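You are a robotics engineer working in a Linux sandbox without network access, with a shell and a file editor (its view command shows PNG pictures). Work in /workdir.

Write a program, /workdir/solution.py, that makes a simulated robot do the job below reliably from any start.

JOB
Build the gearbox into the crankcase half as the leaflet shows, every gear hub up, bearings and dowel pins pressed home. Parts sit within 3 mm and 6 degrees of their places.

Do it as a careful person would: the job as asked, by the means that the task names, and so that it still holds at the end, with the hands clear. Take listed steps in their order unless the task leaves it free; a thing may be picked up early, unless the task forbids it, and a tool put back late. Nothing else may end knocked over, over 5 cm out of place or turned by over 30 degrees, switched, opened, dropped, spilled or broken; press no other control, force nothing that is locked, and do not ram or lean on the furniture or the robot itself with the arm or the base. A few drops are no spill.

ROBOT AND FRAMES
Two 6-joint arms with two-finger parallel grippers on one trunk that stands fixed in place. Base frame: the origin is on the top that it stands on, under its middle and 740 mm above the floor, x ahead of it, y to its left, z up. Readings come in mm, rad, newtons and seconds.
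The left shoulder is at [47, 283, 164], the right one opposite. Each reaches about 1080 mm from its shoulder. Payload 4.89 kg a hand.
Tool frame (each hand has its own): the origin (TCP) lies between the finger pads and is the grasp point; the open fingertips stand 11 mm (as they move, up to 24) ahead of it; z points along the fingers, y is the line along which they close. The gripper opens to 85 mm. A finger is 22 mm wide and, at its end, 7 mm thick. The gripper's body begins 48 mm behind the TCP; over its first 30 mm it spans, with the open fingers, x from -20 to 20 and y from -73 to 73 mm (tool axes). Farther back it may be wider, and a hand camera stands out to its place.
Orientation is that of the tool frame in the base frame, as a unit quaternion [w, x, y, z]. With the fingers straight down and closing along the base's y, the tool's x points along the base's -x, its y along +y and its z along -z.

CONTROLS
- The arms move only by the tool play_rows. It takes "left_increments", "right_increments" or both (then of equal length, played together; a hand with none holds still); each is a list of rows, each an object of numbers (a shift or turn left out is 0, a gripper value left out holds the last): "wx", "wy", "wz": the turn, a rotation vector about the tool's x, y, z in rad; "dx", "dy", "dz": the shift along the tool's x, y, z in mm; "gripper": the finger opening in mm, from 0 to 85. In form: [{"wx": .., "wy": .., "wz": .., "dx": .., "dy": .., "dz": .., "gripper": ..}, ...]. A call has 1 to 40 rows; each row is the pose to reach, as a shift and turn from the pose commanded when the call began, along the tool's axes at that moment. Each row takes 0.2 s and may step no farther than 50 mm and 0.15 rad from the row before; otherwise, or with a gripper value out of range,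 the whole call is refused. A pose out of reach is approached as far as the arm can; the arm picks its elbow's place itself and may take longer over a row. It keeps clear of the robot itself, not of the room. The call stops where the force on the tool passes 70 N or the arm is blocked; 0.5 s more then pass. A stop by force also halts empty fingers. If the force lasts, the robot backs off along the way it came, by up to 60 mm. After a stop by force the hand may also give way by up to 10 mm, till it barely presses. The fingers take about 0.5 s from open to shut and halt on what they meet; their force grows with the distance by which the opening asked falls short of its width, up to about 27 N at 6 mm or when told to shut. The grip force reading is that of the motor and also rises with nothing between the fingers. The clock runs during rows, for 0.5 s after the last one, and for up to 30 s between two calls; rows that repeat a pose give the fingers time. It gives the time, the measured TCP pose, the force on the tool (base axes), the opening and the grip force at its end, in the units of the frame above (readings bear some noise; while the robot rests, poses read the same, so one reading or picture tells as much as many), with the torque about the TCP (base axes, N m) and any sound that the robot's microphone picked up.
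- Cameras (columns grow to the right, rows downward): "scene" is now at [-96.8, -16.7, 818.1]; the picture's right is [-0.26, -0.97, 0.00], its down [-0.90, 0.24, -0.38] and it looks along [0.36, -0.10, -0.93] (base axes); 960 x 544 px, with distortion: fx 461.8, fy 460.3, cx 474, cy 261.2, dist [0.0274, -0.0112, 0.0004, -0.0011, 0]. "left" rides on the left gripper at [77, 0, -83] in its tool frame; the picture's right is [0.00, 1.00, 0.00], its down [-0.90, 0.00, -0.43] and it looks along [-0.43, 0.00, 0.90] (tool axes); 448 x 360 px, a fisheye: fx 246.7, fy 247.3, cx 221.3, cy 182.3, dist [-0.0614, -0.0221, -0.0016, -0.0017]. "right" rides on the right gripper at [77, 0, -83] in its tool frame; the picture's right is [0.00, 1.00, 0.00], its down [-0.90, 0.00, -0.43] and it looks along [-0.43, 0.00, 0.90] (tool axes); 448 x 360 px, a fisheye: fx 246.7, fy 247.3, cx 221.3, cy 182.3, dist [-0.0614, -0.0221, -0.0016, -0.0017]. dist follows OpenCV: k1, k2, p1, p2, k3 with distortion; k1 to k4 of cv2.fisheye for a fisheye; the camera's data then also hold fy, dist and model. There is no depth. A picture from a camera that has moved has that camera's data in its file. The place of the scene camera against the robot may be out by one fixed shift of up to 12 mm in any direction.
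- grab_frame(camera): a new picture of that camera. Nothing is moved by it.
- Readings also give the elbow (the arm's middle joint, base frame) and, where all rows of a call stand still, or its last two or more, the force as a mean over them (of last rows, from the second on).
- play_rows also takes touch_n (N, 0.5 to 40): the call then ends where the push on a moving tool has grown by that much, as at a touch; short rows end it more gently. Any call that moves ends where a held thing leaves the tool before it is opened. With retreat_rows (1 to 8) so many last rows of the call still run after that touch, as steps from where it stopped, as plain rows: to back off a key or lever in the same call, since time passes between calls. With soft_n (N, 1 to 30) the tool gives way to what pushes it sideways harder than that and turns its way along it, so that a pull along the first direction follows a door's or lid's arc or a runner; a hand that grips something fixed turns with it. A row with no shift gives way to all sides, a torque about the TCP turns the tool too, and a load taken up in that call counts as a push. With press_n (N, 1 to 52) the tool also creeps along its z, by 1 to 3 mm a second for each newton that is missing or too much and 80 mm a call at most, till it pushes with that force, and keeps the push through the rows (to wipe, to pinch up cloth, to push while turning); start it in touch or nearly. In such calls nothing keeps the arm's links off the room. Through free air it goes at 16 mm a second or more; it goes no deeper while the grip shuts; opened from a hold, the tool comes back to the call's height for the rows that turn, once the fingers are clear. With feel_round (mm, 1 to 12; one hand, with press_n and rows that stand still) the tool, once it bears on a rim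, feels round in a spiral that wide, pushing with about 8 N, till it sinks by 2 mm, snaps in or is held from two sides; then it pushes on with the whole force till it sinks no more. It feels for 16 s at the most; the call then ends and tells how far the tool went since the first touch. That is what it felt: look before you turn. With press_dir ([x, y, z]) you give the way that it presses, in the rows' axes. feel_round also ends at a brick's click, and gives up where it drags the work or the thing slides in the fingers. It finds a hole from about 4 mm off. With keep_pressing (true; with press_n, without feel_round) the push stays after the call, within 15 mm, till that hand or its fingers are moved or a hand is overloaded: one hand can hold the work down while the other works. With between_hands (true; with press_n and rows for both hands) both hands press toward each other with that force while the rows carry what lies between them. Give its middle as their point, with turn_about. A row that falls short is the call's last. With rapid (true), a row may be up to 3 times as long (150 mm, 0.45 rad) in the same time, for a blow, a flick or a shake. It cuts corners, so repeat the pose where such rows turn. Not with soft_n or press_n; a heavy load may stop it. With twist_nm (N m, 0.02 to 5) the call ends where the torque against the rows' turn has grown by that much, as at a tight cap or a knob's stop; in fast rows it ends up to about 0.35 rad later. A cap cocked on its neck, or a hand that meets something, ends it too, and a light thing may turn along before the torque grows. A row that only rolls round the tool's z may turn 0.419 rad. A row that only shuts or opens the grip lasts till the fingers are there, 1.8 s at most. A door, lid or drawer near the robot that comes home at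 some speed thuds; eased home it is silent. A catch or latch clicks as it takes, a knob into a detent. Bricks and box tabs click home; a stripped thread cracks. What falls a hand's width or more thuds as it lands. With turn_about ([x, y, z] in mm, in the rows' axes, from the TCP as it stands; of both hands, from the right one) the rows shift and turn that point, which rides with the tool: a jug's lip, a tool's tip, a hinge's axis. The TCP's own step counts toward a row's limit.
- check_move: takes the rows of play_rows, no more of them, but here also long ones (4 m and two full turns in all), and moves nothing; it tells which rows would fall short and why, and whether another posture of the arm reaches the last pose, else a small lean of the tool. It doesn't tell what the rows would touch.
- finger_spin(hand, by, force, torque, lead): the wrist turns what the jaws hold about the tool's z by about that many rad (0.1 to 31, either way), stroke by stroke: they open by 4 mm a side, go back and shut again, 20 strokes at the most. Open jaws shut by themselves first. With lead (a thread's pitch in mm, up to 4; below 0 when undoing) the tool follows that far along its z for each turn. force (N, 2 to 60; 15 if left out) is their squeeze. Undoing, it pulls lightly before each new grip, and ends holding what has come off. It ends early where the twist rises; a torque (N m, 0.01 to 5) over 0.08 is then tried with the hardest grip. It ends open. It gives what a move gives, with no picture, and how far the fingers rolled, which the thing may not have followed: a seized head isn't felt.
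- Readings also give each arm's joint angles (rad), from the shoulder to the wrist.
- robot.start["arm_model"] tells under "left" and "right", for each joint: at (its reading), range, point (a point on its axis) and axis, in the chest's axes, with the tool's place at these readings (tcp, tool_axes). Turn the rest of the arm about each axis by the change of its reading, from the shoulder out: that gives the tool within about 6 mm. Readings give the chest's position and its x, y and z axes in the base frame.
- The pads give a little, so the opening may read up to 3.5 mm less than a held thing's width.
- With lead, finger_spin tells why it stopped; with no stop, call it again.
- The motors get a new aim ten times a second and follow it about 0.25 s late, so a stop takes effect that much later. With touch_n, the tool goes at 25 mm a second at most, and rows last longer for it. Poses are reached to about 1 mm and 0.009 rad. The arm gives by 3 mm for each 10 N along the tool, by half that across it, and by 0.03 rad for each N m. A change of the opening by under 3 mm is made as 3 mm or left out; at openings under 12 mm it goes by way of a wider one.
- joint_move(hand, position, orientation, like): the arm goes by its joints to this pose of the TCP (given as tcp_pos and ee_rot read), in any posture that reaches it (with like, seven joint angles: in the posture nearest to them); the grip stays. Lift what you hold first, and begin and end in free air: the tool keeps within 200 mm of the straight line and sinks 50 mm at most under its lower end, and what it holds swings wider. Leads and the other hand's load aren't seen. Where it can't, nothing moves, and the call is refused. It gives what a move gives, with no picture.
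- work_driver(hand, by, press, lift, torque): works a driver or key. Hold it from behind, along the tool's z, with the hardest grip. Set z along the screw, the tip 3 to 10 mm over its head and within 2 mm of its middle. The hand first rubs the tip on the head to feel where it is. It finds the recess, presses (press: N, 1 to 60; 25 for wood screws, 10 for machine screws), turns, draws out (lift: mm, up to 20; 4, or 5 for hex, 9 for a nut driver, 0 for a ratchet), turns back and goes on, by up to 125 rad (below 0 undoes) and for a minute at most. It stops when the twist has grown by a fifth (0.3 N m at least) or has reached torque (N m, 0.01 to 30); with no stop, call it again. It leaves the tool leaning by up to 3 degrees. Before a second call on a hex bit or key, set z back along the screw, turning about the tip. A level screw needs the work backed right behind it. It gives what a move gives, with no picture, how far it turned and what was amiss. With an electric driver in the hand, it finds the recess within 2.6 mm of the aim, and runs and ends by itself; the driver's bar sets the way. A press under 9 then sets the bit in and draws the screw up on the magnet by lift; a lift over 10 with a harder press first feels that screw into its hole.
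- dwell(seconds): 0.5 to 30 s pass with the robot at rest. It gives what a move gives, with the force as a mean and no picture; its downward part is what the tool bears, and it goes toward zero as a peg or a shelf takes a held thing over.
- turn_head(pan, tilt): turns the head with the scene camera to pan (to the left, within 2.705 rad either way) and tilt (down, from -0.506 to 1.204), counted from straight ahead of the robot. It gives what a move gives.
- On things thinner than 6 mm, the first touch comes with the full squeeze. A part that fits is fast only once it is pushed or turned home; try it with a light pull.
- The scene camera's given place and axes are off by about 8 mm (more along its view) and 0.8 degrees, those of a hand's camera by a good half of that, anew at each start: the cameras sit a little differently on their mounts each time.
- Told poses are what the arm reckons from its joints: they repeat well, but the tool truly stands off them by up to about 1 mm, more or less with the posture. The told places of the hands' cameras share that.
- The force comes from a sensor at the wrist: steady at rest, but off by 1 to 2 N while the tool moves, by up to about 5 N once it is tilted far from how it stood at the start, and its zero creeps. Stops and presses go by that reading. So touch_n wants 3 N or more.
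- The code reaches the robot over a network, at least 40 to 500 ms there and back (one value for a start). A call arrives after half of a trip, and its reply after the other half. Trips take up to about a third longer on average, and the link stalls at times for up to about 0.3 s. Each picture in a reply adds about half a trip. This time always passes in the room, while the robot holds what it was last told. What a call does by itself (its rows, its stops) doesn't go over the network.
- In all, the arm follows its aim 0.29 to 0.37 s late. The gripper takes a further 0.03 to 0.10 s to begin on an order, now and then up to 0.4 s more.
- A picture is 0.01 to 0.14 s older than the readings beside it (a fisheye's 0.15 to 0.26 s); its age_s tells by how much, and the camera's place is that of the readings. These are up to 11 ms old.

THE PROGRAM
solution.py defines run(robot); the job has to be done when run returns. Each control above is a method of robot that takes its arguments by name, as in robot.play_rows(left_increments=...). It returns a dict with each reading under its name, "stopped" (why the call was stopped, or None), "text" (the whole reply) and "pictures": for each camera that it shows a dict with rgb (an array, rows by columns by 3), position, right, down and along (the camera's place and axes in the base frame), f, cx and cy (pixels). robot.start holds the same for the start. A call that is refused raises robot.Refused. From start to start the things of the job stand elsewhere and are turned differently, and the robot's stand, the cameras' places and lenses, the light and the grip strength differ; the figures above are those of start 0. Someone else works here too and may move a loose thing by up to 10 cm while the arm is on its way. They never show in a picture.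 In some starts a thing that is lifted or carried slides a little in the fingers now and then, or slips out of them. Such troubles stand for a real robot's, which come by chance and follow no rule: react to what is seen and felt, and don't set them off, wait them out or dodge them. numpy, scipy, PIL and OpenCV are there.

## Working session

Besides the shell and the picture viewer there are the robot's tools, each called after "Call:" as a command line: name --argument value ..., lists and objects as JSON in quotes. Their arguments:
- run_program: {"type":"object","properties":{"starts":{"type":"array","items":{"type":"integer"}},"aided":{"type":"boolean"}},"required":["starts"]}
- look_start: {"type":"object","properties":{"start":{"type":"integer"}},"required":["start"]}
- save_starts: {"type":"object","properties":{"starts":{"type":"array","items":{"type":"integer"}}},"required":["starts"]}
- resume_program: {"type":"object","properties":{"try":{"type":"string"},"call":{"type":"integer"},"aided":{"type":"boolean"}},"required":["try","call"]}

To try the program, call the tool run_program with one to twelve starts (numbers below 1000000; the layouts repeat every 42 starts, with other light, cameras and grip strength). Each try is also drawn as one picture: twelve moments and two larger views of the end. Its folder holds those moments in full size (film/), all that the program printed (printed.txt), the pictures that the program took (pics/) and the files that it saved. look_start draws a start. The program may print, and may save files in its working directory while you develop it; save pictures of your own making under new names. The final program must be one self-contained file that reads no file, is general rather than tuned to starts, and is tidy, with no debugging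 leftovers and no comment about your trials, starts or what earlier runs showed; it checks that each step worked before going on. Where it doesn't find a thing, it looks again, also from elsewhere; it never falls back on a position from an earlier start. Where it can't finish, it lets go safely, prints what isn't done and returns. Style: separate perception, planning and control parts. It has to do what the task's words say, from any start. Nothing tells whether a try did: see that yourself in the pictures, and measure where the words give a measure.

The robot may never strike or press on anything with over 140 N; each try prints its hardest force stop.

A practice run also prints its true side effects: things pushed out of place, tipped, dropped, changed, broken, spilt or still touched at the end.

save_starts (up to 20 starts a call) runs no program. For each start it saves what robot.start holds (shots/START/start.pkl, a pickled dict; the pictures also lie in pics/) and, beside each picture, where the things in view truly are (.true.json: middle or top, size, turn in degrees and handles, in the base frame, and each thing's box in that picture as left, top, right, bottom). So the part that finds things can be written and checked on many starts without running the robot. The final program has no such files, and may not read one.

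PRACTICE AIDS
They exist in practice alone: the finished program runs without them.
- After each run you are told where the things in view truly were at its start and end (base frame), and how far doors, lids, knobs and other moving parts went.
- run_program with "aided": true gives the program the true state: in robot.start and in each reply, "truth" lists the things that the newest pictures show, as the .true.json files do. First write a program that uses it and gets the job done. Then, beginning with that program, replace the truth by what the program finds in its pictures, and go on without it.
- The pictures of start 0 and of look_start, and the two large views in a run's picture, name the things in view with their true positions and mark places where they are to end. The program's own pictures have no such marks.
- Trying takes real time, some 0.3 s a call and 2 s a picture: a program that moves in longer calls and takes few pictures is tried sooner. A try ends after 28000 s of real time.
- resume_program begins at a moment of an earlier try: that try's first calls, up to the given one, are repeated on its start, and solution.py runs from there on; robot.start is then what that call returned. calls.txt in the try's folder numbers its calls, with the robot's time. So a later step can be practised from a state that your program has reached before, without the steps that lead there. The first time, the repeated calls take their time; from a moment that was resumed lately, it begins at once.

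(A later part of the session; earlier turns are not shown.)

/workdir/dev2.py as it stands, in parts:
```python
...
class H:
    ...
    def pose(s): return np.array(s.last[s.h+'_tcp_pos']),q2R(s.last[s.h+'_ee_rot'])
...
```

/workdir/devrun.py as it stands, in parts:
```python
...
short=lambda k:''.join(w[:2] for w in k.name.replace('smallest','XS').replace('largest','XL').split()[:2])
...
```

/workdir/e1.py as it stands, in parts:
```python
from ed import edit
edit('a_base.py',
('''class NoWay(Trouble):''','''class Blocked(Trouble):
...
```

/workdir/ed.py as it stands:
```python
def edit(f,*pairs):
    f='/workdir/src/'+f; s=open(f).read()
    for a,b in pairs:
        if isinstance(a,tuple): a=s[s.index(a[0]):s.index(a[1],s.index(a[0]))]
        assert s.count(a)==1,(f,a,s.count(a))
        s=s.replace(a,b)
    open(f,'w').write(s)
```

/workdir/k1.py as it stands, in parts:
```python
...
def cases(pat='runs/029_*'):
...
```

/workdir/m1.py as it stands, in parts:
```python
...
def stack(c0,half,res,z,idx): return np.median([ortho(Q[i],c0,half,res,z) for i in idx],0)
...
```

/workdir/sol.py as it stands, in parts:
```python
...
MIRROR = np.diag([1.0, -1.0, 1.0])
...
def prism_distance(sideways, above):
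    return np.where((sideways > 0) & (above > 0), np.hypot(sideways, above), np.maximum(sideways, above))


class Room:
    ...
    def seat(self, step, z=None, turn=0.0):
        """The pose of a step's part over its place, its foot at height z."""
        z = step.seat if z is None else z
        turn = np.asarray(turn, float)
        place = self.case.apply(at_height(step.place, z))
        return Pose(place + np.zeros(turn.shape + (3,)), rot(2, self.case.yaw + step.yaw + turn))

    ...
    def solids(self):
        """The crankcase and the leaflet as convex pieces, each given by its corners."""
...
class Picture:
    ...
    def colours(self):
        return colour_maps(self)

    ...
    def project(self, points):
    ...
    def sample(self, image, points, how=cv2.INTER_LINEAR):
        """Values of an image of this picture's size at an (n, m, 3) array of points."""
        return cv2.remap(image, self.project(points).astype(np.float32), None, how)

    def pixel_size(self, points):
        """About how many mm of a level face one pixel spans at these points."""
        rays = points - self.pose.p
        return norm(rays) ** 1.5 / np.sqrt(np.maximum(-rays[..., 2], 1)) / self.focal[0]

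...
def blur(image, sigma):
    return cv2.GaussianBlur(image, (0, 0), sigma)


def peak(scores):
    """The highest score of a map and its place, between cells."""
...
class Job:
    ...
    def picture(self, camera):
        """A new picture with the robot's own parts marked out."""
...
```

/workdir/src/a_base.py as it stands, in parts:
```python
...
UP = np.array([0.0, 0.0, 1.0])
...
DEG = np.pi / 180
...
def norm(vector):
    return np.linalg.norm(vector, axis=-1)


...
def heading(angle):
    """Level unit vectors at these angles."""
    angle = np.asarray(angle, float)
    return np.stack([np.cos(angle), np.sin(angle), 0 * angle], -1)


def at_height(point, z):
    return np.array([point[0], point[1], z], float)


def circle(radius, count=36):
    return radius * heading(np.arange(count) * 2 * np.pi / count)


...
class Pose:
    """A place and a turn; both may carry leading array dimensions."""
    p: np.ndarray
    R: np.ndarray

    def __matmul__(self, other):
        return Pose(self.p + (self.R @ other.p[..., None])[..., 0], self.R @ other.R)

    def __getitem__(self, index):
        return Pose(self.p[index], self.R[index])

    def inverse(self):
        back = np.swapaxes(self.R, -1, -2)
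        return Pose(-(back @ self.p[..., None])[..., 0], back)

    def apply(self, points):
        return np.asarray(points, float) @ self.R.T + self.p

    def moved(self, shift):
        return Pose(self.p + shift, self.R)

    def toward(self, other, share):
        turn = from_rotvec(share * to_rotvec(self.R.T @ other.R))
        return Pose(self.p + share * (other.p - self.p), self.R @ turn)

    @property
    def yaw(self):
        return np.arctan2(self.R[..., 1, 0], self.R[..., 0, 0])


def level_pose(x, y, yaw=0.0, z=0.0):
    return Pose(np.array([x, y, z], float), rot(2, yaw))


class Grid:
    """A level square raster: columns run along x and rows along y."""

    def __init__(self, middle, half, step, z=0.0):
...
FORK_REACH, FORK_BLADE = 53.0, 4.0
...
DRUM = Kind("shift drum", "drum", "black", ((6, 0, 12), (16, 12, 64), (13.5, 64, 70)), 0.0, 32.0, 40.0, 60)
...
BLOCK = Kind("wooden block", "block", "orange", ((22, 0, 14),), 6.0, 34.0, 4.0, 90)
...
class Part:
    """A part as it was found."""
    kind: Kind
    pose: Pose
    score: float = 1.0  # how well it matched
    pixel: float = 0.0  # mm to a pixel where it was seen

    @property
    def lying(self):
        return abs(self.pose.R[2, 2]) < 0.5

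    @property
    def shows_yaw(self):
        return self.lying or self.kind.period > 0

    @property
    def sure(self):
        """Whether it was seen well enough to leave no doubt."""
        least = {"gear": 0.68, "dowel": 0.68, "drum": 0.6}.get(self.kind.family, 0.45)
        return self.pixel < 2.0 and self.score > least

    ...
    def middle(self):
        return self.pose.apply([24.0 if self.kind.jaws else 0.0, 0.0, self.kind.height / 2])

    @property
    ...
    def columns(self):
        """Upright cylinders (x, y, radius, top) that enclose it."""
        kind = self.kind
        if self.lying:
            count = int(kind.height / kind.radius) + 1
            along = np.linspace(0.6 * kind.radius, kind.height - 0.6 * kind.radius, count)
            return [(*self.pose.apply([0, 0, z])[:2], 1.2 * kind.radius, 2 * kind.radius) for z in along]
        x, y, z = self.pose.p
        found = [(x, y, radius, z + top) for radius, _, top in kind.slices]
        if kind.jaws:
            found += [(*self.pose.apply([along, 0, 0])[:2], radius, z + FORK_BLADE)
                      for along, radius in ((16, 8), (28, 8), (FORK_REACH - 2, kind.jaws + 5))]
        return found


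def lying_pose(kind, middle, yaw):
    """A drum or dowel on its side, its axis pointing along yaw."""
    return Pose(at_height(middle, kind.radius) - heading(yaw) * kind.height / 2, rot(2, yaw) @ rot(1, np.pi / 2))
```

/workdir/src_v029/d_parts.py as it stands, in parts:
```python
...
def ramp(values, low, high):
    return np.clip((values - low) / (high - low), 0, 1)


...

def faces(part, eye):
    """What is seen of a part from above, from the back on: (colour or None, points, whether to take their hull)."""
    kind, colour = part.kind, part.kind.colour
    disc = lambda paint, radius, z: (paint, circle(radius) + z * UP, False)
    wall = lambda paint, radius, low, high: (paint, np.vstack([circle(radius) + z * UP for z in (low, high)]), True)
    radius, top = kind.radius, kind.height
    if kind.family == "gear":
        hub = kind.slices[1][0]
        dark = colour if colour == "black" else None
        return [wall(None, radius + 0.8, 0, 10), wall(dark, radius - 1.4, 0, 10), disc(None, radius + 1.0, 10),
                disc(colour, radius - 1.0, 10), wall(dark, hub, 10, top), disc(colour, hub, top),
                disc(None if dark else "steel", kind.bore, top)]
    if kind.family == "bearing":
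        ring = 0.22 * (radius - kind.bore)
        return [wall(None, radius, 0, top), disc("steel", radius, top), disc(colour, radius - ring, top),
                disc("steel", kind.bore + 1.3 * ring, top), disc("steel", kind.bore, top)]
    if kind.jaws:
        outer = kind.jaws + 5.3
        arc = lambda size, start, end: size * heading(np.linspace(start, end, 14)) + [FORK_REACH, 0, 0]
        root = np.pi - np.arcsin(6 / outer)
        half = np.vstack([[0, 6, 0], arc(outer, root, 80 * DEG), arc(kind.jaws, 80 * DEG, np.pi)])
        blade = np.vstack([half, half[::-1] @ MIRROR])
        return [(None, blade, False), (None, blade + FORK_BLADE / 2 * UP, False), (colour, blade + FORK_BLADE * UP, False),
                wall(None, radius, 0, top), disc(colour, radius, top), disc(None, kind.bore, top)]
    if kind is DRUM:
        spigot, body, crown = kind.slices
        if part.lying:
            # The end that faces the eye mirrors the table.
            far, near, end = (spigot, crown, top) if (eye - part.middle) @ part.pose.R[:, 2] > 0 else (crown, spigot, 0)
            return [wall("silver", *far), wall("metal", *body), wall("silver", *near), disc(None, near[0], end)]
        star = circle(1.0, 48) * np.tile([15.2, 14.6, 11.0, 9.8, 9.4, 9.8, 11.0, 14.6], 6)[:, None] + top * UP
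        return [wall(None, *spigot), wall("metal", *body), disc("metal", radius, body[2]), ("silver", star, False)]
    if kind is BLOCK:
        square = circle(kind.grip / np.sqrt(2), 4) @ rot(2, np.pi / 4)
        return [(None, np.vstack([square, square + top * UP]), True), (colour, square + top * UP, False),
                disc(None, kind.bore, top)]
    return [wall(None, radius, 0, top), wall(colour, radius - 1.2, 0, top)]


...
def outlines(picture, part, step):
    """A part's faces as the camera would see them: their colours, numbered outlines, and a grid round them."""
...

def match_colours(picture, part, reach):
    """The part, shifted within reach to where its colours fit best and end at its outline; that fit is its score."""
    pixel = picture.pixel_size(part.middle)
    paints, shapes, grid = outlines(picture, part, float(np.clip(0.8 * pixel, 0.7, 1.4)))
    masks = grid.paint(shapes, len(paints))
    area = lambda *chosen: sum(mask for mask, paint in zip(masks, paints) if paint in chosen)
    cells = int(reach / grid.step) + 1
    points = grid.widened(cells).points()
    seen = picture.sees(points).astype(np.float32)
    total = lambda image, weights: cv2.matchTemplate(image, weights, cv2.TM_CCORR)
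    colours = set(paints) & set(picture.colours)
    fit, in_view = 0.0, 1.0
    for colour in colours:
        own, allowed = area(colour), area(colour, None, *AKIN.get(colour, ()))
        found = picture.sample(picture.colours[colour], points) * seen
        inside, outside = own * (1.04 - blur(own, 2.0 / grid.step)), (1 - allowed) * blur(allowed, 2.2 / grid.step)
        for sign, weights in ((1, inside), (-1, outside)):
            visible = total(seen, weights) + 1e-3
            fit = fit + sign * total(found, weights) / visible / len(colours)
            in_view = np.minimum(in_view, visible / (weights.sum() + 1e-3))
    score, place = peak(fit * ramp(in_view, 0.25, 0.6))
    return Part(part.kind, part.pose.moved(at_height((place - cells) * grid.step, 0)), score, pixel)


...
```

View /workdir/v/a.png

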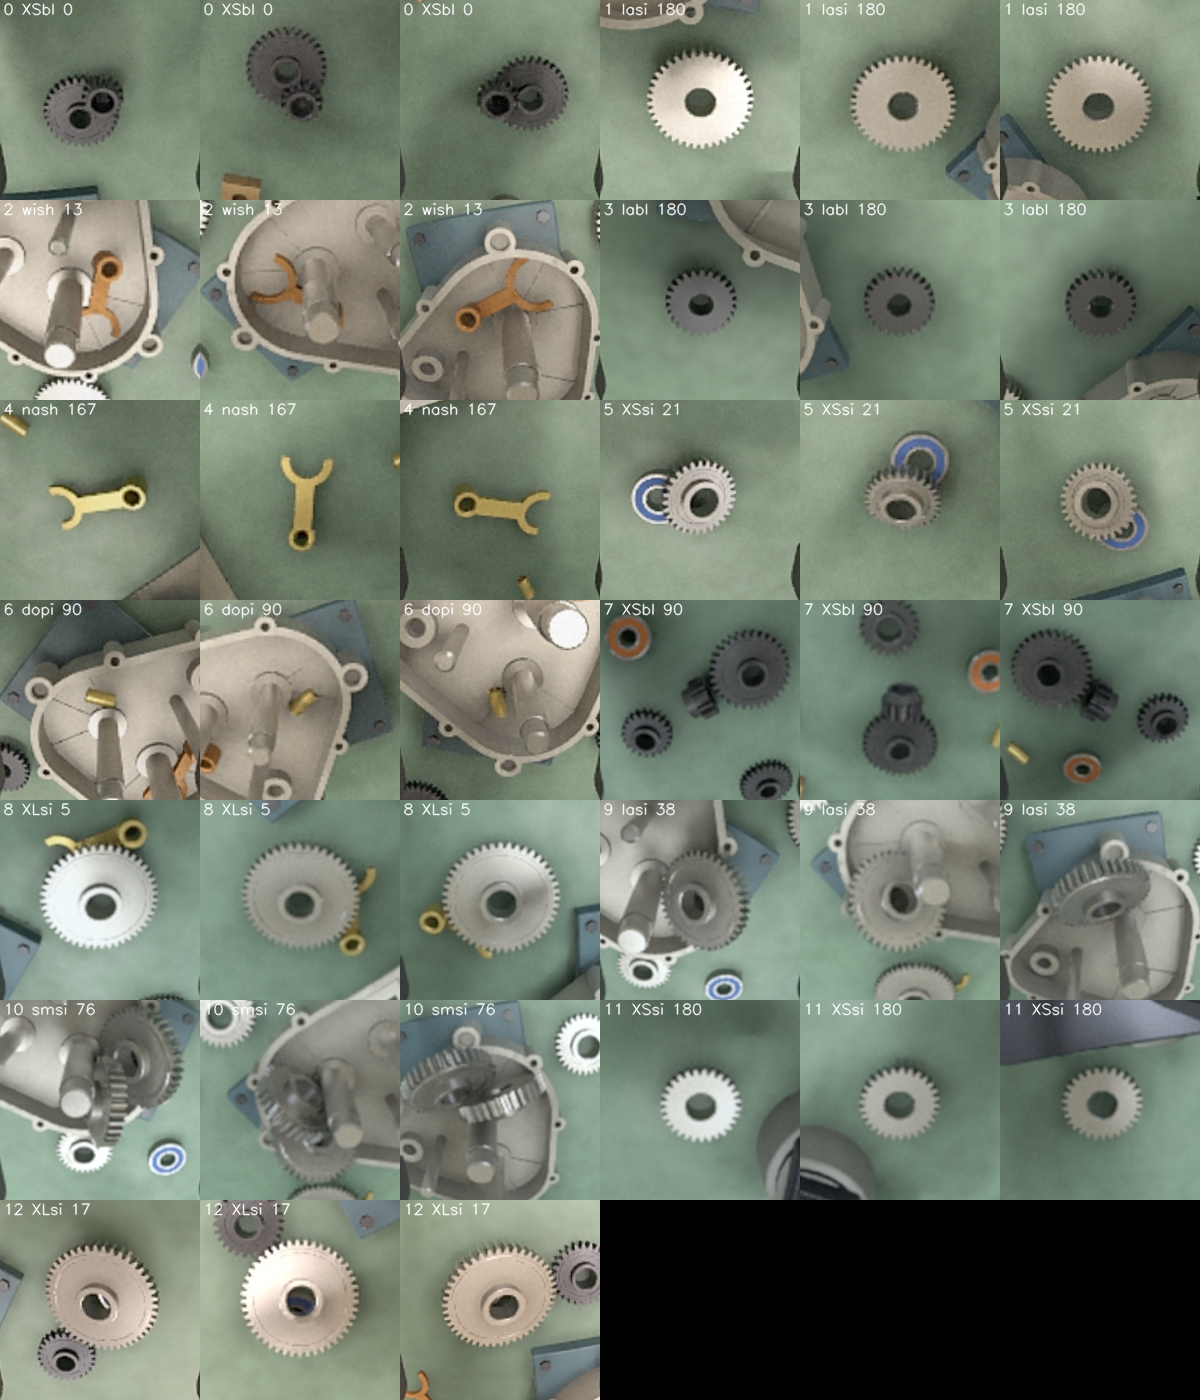

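```bash
cd /workdir && rm -rf src_v031 && cp -r src src_v031
python - <<'E'
from ed import edit
edit('a_base.py',
('''    @property
    def taken_by_hub(self):''','''    @property
    def centre(self):
        return np.array([24.0 if self.jaws else 0.0, 0.0, self.height / 2])

    @property
    def pieces(self):
        """The cylinders that it is about made of, as (x, radius, from z, to z)."""
        blade = [(x, radius, 0, FORK_BLADE) for x, radius in ((16, 7), (27, 7), (FORK_REACH - 2, self.jaws + 5))]
        return [(0, *piece) for piece in self.slices] + blade * bool(self.jaws)

    @property
    def taken_by_hub(self):'''),
('''    pixel: float = 0.0  # mm to a pixel where it was seen

    @property
    def lying(self):
        return abs(self.pose.R[2, 2]) < 0.5
''','''    pixel: float = 0.0  # mm to a pixel where it was seen
    askew: bool = False  # fallen upside down, on edge or onto something

    @property
    def lying(self):
        """Whether it is a drum or dowel on its side."""
        return abs(self.pose.R[2, 2]) < 0.5 and not self.askew
'''),
('''        return self.pose.apply([24.0 if self.kind.jaws else 0.0, 0.0, self.kind.height / 2])
''','''        return self.pose.apply(self.kind.centre)
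'''),
(('''        x, y, z = self.pose.p
        found = [(x, y, radius, z + top)''','''

def lying_pose'''),'''        sine, cosine, found = np.hypot(*self.pose.R[:2, 2]), abs(self.pose.R[2, 2]), []
        for along, radius, low, high in kind.pieces:
            (x, y, z), half = self.pose.apply([along, 0, (low + high) / 2]), (high - low) / 2
            found.append((x, y, radius + sine * half, z + sine * radius + cosine * half))
        return found

    def hulls(self, margin=0.0):
        """The corners of its pieces."""
        return [self.pose.apply(np.vstack([circle(radius + margin, 16) + [x, 0, z] for z in (low - margin, high + margin)]))
                for x, radius, low, high in self.kind.pieces]

    def distance(self, points):
        """How far points are outside it."""
        x, y, z = np.moveaxis(self.pose.inverse().apply(points), -1, 0)
        return np.min([prism_distance(np.hypot(x - along, y) - radius, np.maximum(low - z, z - high))
                       for along, radius, low, high in self.kind.pieces], axis=0)
'''))
edit('d_parts.py',
(('''def faces(part, eye):''','''    if kind is BLOCK:'''),'''def faces(part, eye):
    """What the eye sees of a part, from the back on: (colour or None, points, whether to take their hull)."""
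    kind, colour = part.kind, part.kind.colour
    disc = lambda paint, radius, z: (paint, circle(radius) + z * UP, False)
    wall = lambda paint, radius, low, high: (paint, np.vstack([circle(radius) + z * UP for z in (low, high)]), True)
    radius, top = kind.radius, kind.height
    above = (eye - part.middle) @ part.pose.R[:, 2] > 0
    end, order = (top, 1) if above else (0, -1)
    shiny = "metal" if part.askew else None     # an upright bright wall mirrors the table
    if kind.family == "gear":
        hub, face = kind.slices[1][0], 10 * above
        side = colour if colour == "black" else shiny
        teeth = [wall(None, radius + 0.8, 0, 10), wall(side, radius - 1.4, 0, 10),
                 disc(None, radius + 1.0, face), disc(colour, radius - 1.0, face)]
        pieces = [teeth, [wall(side, hub, 10, top), disc(colour, hub, top)]]
        return sum(pieces[::order], []) + [disc(None if colour == "black" else "steel", kind.bore, end)]
    if kind.family == "bearing":
        ring = 0.22 * (radius - kind.bore)
        return [wall(shiny, radius, 0, top), disc(shiny or "steel", radius, end), disc(colour, radius - ring, end),
                disc("steel", kind.bore + 1.3 * ring, end), disc("steel", kind.bore, end)]
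    if kind.jaws:
        outer = kind.jaws + 5.3
        arc = lambda size, first, last: size * heading(np.linspace(first, last, 14)) + [FORK_REACH, 0, 0]
        root = np.pi - np.arcsin(6 / outer)
        half = np.vstack([[0, 6, 0], arc(outer, root, 80 * DEG), arc(kind.jaws, 80 * DEG, np.pi)])
        blade = [np.vstack([half, half[::-1] @ MIRROR]) + z * UP for z in np.linspace(0, FORK_BLADE, 3)[::order]]
        pieces = [[(paint, layer, False) for paint, layer in zip((None, None, colour), blade)],
                  [wall(colour if part.askew else None, radius, 0, top), disc(colour, radius, top)]]
        return sum(pieces[::order], []) + [disc(None, kind.bore, end)]
    if kind is DRUM:
        spigot, body, crown = kind.slices
        if part.lying or part.askew:
            far, near = (spigot, crown)[::order]        # the end that faces the eye mirrors the table
            return [wall("silver", *far), wall("metal", *body), wall("silver", *near), disc(None, near[0], end)]
        star = circle(1.0, 48) * np.tile([15.2, 14.6, 11.0, 9.8, 9.4, 9.8, 11.0, 14.6], 6)[:, None] + top * UP
        return [wall(None, *spigot), wall("metal", *body), disc("metal", radius, body[2]), ("silver", star, False)]
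'''),
('''    if part.lying:
        return part.middle[2]
''','''    if part.lying or part.askew:
        return part.middle[2]
'''),
('''def match_colours(picture, part, reach):
    """The part, shifted within reach to where its colours fit best and end at its outline; that fit is its score."""
    pixel = picture.pixel_size(part.middle)
    paints, shapes, grid = outlines(picture, part, float(np.clip(0.8 * pixel, 0.7, 1.4)))
''','''def colour_fit(picture, part, reach, step):
    """How well a part's colours fit and end at its outline: a map of its level shifts within reach, in such steps."""
    paints, shapes, grid = outlines(picture, part, step)
'''),
('''    score, place = peak(fit * ramp(in_view, 0.25, 0.6))
    return Part(part.kind, part.pose.moved(at_height((place - cells) * grid.step, 0)), score, pixel)
''','''    return (fit * ramp(in_view, 0.25, 0.6)).astype(np.float32)


def match_colours(picture, part, reach):
    """The part, shifted within reach to where its colours fit best; that fit is its score."""
    pixel = picture.pixel_size(part.middle)
    step = float(np.clip(0.8 * pixel, 0.7, 1.4))
    fit = colour_fit(picture, part, reach, step)
    score, place = peak(fit)
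    return replace(part, pose=part.pose.moved(at_height((place - len(fit) // 2) * step, 0)), score=score, pixel=pixel)
'''))
E
grep -n "def prism_distance" -A3 src/*.py; python build.py
cat > k2.py <<'E'
from k1 import *
from data import overlay
def hide_hull(p,pts): cv2.fillConvexPoly(p.usable, cv2.convexHull(np.round(p.project(pts)).astype(np.int32)), 0)
def mask_known(p,room,kind):
    p.colours
    grey={'black','silver'}
    for part in room.loose+[Part(s.kind,room.seat(s)) for s in room.built]:
        if part.kind.colour==kind.colour or part.kind is DRUM and kind.colour in grey:
            for h in part.hulls(2.0): hide_hull(p,h)
    if kind.colour=='silver':
        for h in room.solids()[:1]+room.solids()[2:]: hide_hull(p,h)
def suspects(pictures,room,kind,middle,half,count=3):
    span=Part(kind,None).span
    points=np.stack([Grid(middle,half,4.0,z).points() for z in range(6,70,6)])
    flat=points.reshape(-1,points.shape[2],3); vals=[]
    for p in pictures:
        s=0.5*span/p.pixel_size(np.asarray(middle,float)); u=p.usable.astype(np.float32)
        m=p.colours[kind.colour]*u
        vals.append(p.sample(blur(m,s)-0.7*blur(m,2.5*s),flat))
    v=np.sort(vals,0)[:].mean(0)
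    out=[]
    for _ in range(count):
        i=np.unravel_index(np.argmax(v),v.shape); out.append((float(v[i]),flat[i])); v[norm((flat-flat[i])[...,:2])<span+10]=-9
    return out
if __name__=='__main__':
    C=cases()
    for i,c in enumerate(C):
        hp=[p for p in c['pics'] if p.cam!='scene']
        if len(hp)<3: continue
        room=c['job'].room; room.loose=[p for p in room.loose if not(p.kind is BLOCK and p.pixel==1.0 and p.score==1.0)]
        t=np.array(c['truth']['centre'],float)
        for p in hp: mask_known(p,room,c['kind'])
        s=suspects(hp,room,c['kind'],t+[20,-20,0],90)
        print(i,short(c['kind']),c['truth']['tilt'],[(round(v,2),(q-t).round().tolist()) for v,q in s])
E
python k2.py
```

```text
src/b_robot.py:179:def prism_distance(sideways, above):
src/b_robot.py-180-    return np.where((sideways > 0) & (above > 0), np.hypot(sideways, above), np.maximum(sideways, above))
src/b_robot.py-181-
src/b_robot.py-182-
0 XSbl 0 [(0.42, [-68.0, -104.0, -1.0]), (0.4, [-28.0, -104.0, -13.0]), (0.35, [12.0, 4.0, -7.0])]
1 lasi 180 [(0.53, [0.0, 0.0, -3.0]), (0.14, [44.0, -12.0, -3.0]), (0.13, [32.0, 32.0, -3.0])]
2 wish 13 [(0.21, [-4.0, 0.0, -15.0]), (0.07, [36.0, 24.0, -27.0]), (0.07, [-72.0, -36.0, 21.0])]
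3 labl 180 [(0.63, [0.0, 0.0, 9.0]), (0.36, [72.0, 20.0, 9.0]), (0.26, [60.0, -104.0, 33.0])]
4 nash 167 [(0.25, [0.0, 4.0, 2.0]), (0.06, [44.0, -12.0, 2.0]), (0.04, [-44.0, 20.0, 62.0])]
5 XSsi 21 [(0.43, [0.0, 8.0, 1.0]), (0.14, [8.0, -28.0, -11.0]), (0.13, [-8.0, 44.0, -11.0])]
6 dopi 90 [(0.59, [4.0, -4.0, 3.0]), (0.2, [16.0, 8.0, 39.0]), (0.19, [-16.0, 12.0, 39.0])]
7 XSbl 90 [(0.6, [0.0, 0.0, -7.0]), (0.38, [-28.0, -112.0, 35.0]), (0.31, [-40.0, 52.0, -1.0])]
8 XLsi 5 [(0.57, [0.0, 4.0, -6.0]), (0.17, [-44.0, 28.0, -6.0]), (0.17, [24.0, -40.0, -6.0])]
9 lasi 38 [(0.53, [104.0, -68.0, -46.0]), (0.32, [72.0, -36.0, 2.0]), (0.17, [60.0, -80.0, 2.0])]
10 smsi 76 [(0.49, [112.0, -72.0, -24.0]), (0.21, [92.0, -36.0, 6.0]), (0.15, [-60.0, -100.0, -48.0])]
11 XSsi 180 [(0.46, [0.0, 4.0, -3.0]), (0.15, [-8.0, -32.0, -3.0]), (0.11, [36.0, -4.0, 57.0])]
12 XLsi 17 [(0.53, [0.0, -4.0, -8.0]), (0.18, [-52.0, -4.0, -14.0]), (0.18, [-24.0, 40.0, -14.0])]
14 wish 21 [(0.21, [4.0, 0.0, -7.0]), (0.18, [16.0, -80.0, -7.0]), (0.11, [-16.0, -44.0, 41.0])]
15 labl 156 [(0.49, [-4.0, -4.0, -16.0]), (0.4, [56.0, 48.0, -28.0]), (0.39, [8.0, 28.0, 32.0])]
16 XSsi 180 [(0.43, [4.0, 4.0, -3.0]), (0.39, [-72.0, -20.0, 57.0]), (0.25, [-72.0, 20.0, 27.0])]
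17 shdr 107 [(0.55, [-16.0, 16.0, -3.0]), (0.35, [32.0, 20.0, -21.0]), (0.35, [-56.0, 40.0, -21.0])]
18 XLsi 4 [(0.57, [4.0, 0.0, -5.0]), (0.15, [-20.0, -44.0, -5.0]), (0.13, [-20.0, 44.0, -5.0])]
19 wish 167 [(0.24, [0.0, 0.0, 8.0]), (0.1, [-72.0, -96.0, 44.0]), (0.06, [64.0, -84.0, 44.0])]
20 labl 125 [(0.54, [0.0, 0.0, -5.0]), (0.42, [20.0, 44.0, -35.0]), (0.35, [-56.0, -104.0, -17.0])]
21 smsi 15 [(0.44, [-12.0, 0.0, -9.0]), (0.16, [8.0, 36.0, -9.0]), (0.13, [8.0, -36.0, -9.0])]
22 XLbl 22 [(0.55, [4.0, 4.0, -11.0]), (0.39, [24.0, -28.0, -29.0]), (0.37, [24.0, 36.0, -47.0])]
23 XSsi 0 [(0.49, [-16.0, 20.0, -7.0]), (0.48, [-4.0, 56.0, -13.0]), (0.31, [-8.0, -16.0, -7.0])]
24 laba 19 [(0.21, [4.0, -4.0, 14.0]), (0.08, [-8.0, 24.0, -22.0]), (0.08, [32.0, 72.0, -4.0])]
25 dopi 90 [(0.37, [0.0, 4.0, -3.0]), (0.24, [0.0, -12.0, 21.0]), (0.21, [-32.0, -80.0, -21.0])]
26 XSbl 90 [(0.43, [48.0, -40.0, -23.0]), (0.42, [4.0, -8.0, 13.0]), (0.41, [-20.0, -12.0, 19.0])]
28 lasi 180 [(0.53, [0.0, 0.0, -3.0]), (0.14, [-32.0, -32.0, -3.0]), (0.13, [12.0, -44.0, -3.0])]
29 wish 90 [(0.17, [8.0, -12.0, -2.0]), (0.09, [-20.0, -112.0, 52.0]), (0.08, [-8.0, 32.0, 4.0])]
30 XSsi 23 [(0.44, [4.0, 0.0, -5.0]), (0.28, [-60.0, 20.0, -11.0]), (0.17, [-24.0, 28.0, 49.0])]
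31 laba 90 [(0.05, [112.0, -40.0, 4.0]), (0.04, [-4.0, 4.0, -14.0]), (0.04, [48.0, -44.0, -8.0])]
32 lasi 180 [(0.53, [0.0, 0.0, -3.0]), (0.25, [-12.0, -44.0, -3.0]), (0.12, [-44.0, -12.0, -3.0])]
33 labl 0 [(0.55, [0.0, -4.0, 3.0]), (0.44, [-32.0, 8.0, -51.0]), (0.39, [40.0, 4.0, -51.0])]
34 smsi 0 [(0.28, [12.0, -16.0, -3.0]), (0.13, [-24.0, -36.0, -51.0]), (0.12, [52.0, -8.0, -51.0])]
```

```bash
cd /workdir && ls && wc -l src/*.py
```

```text
__pycache__
a1.py
a10.py
a11.py
a12.py
a13.py
a14.py
a15.py
a16.py
a2.py
a3.py
a4.py
a5.py
a6.py
a7.py
a8.py
a9.py
b1.py
b2.py
b3.py
b4.py
ba.pkl
ba.py
build.py
cases.pkl
cases_old.pkl
crops.py
data.py
dev.py
dev2.py
devrun.py
drops.py
e1.py
e2.py
e3.py
ed.py
endview.py
k1.py
k2.py
keep_v1.py
kin0.py
lay.py
lg.sh
m1.py
m2.py
m3.py
m4.py
m5.py
mon.txt
mont.py
o1.txt
o2.txt
old_thread.py
pics
pics.py
runs
shots
sol.py
solution.py
src
src_v016
src_v029
src_v031
start0
t1.py
t10.py
t11.py
t12.py
t13.py
t14.py
t15.py
t16.py
t17.py
t2.py
t3.py
t4.py
t5.py
t6.py
t7.py
t8.py
t9.py
tr.py
v
x1.py
x2.py
x3.py
   340 src/a_base.py
   316 src/b_robot.py
   202 src/c_picture.py
   286 src/d_parts.py
   443 src/f_plan.py
   226 src/g_control.py
   413 src/h_job.py
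  2226 total
```

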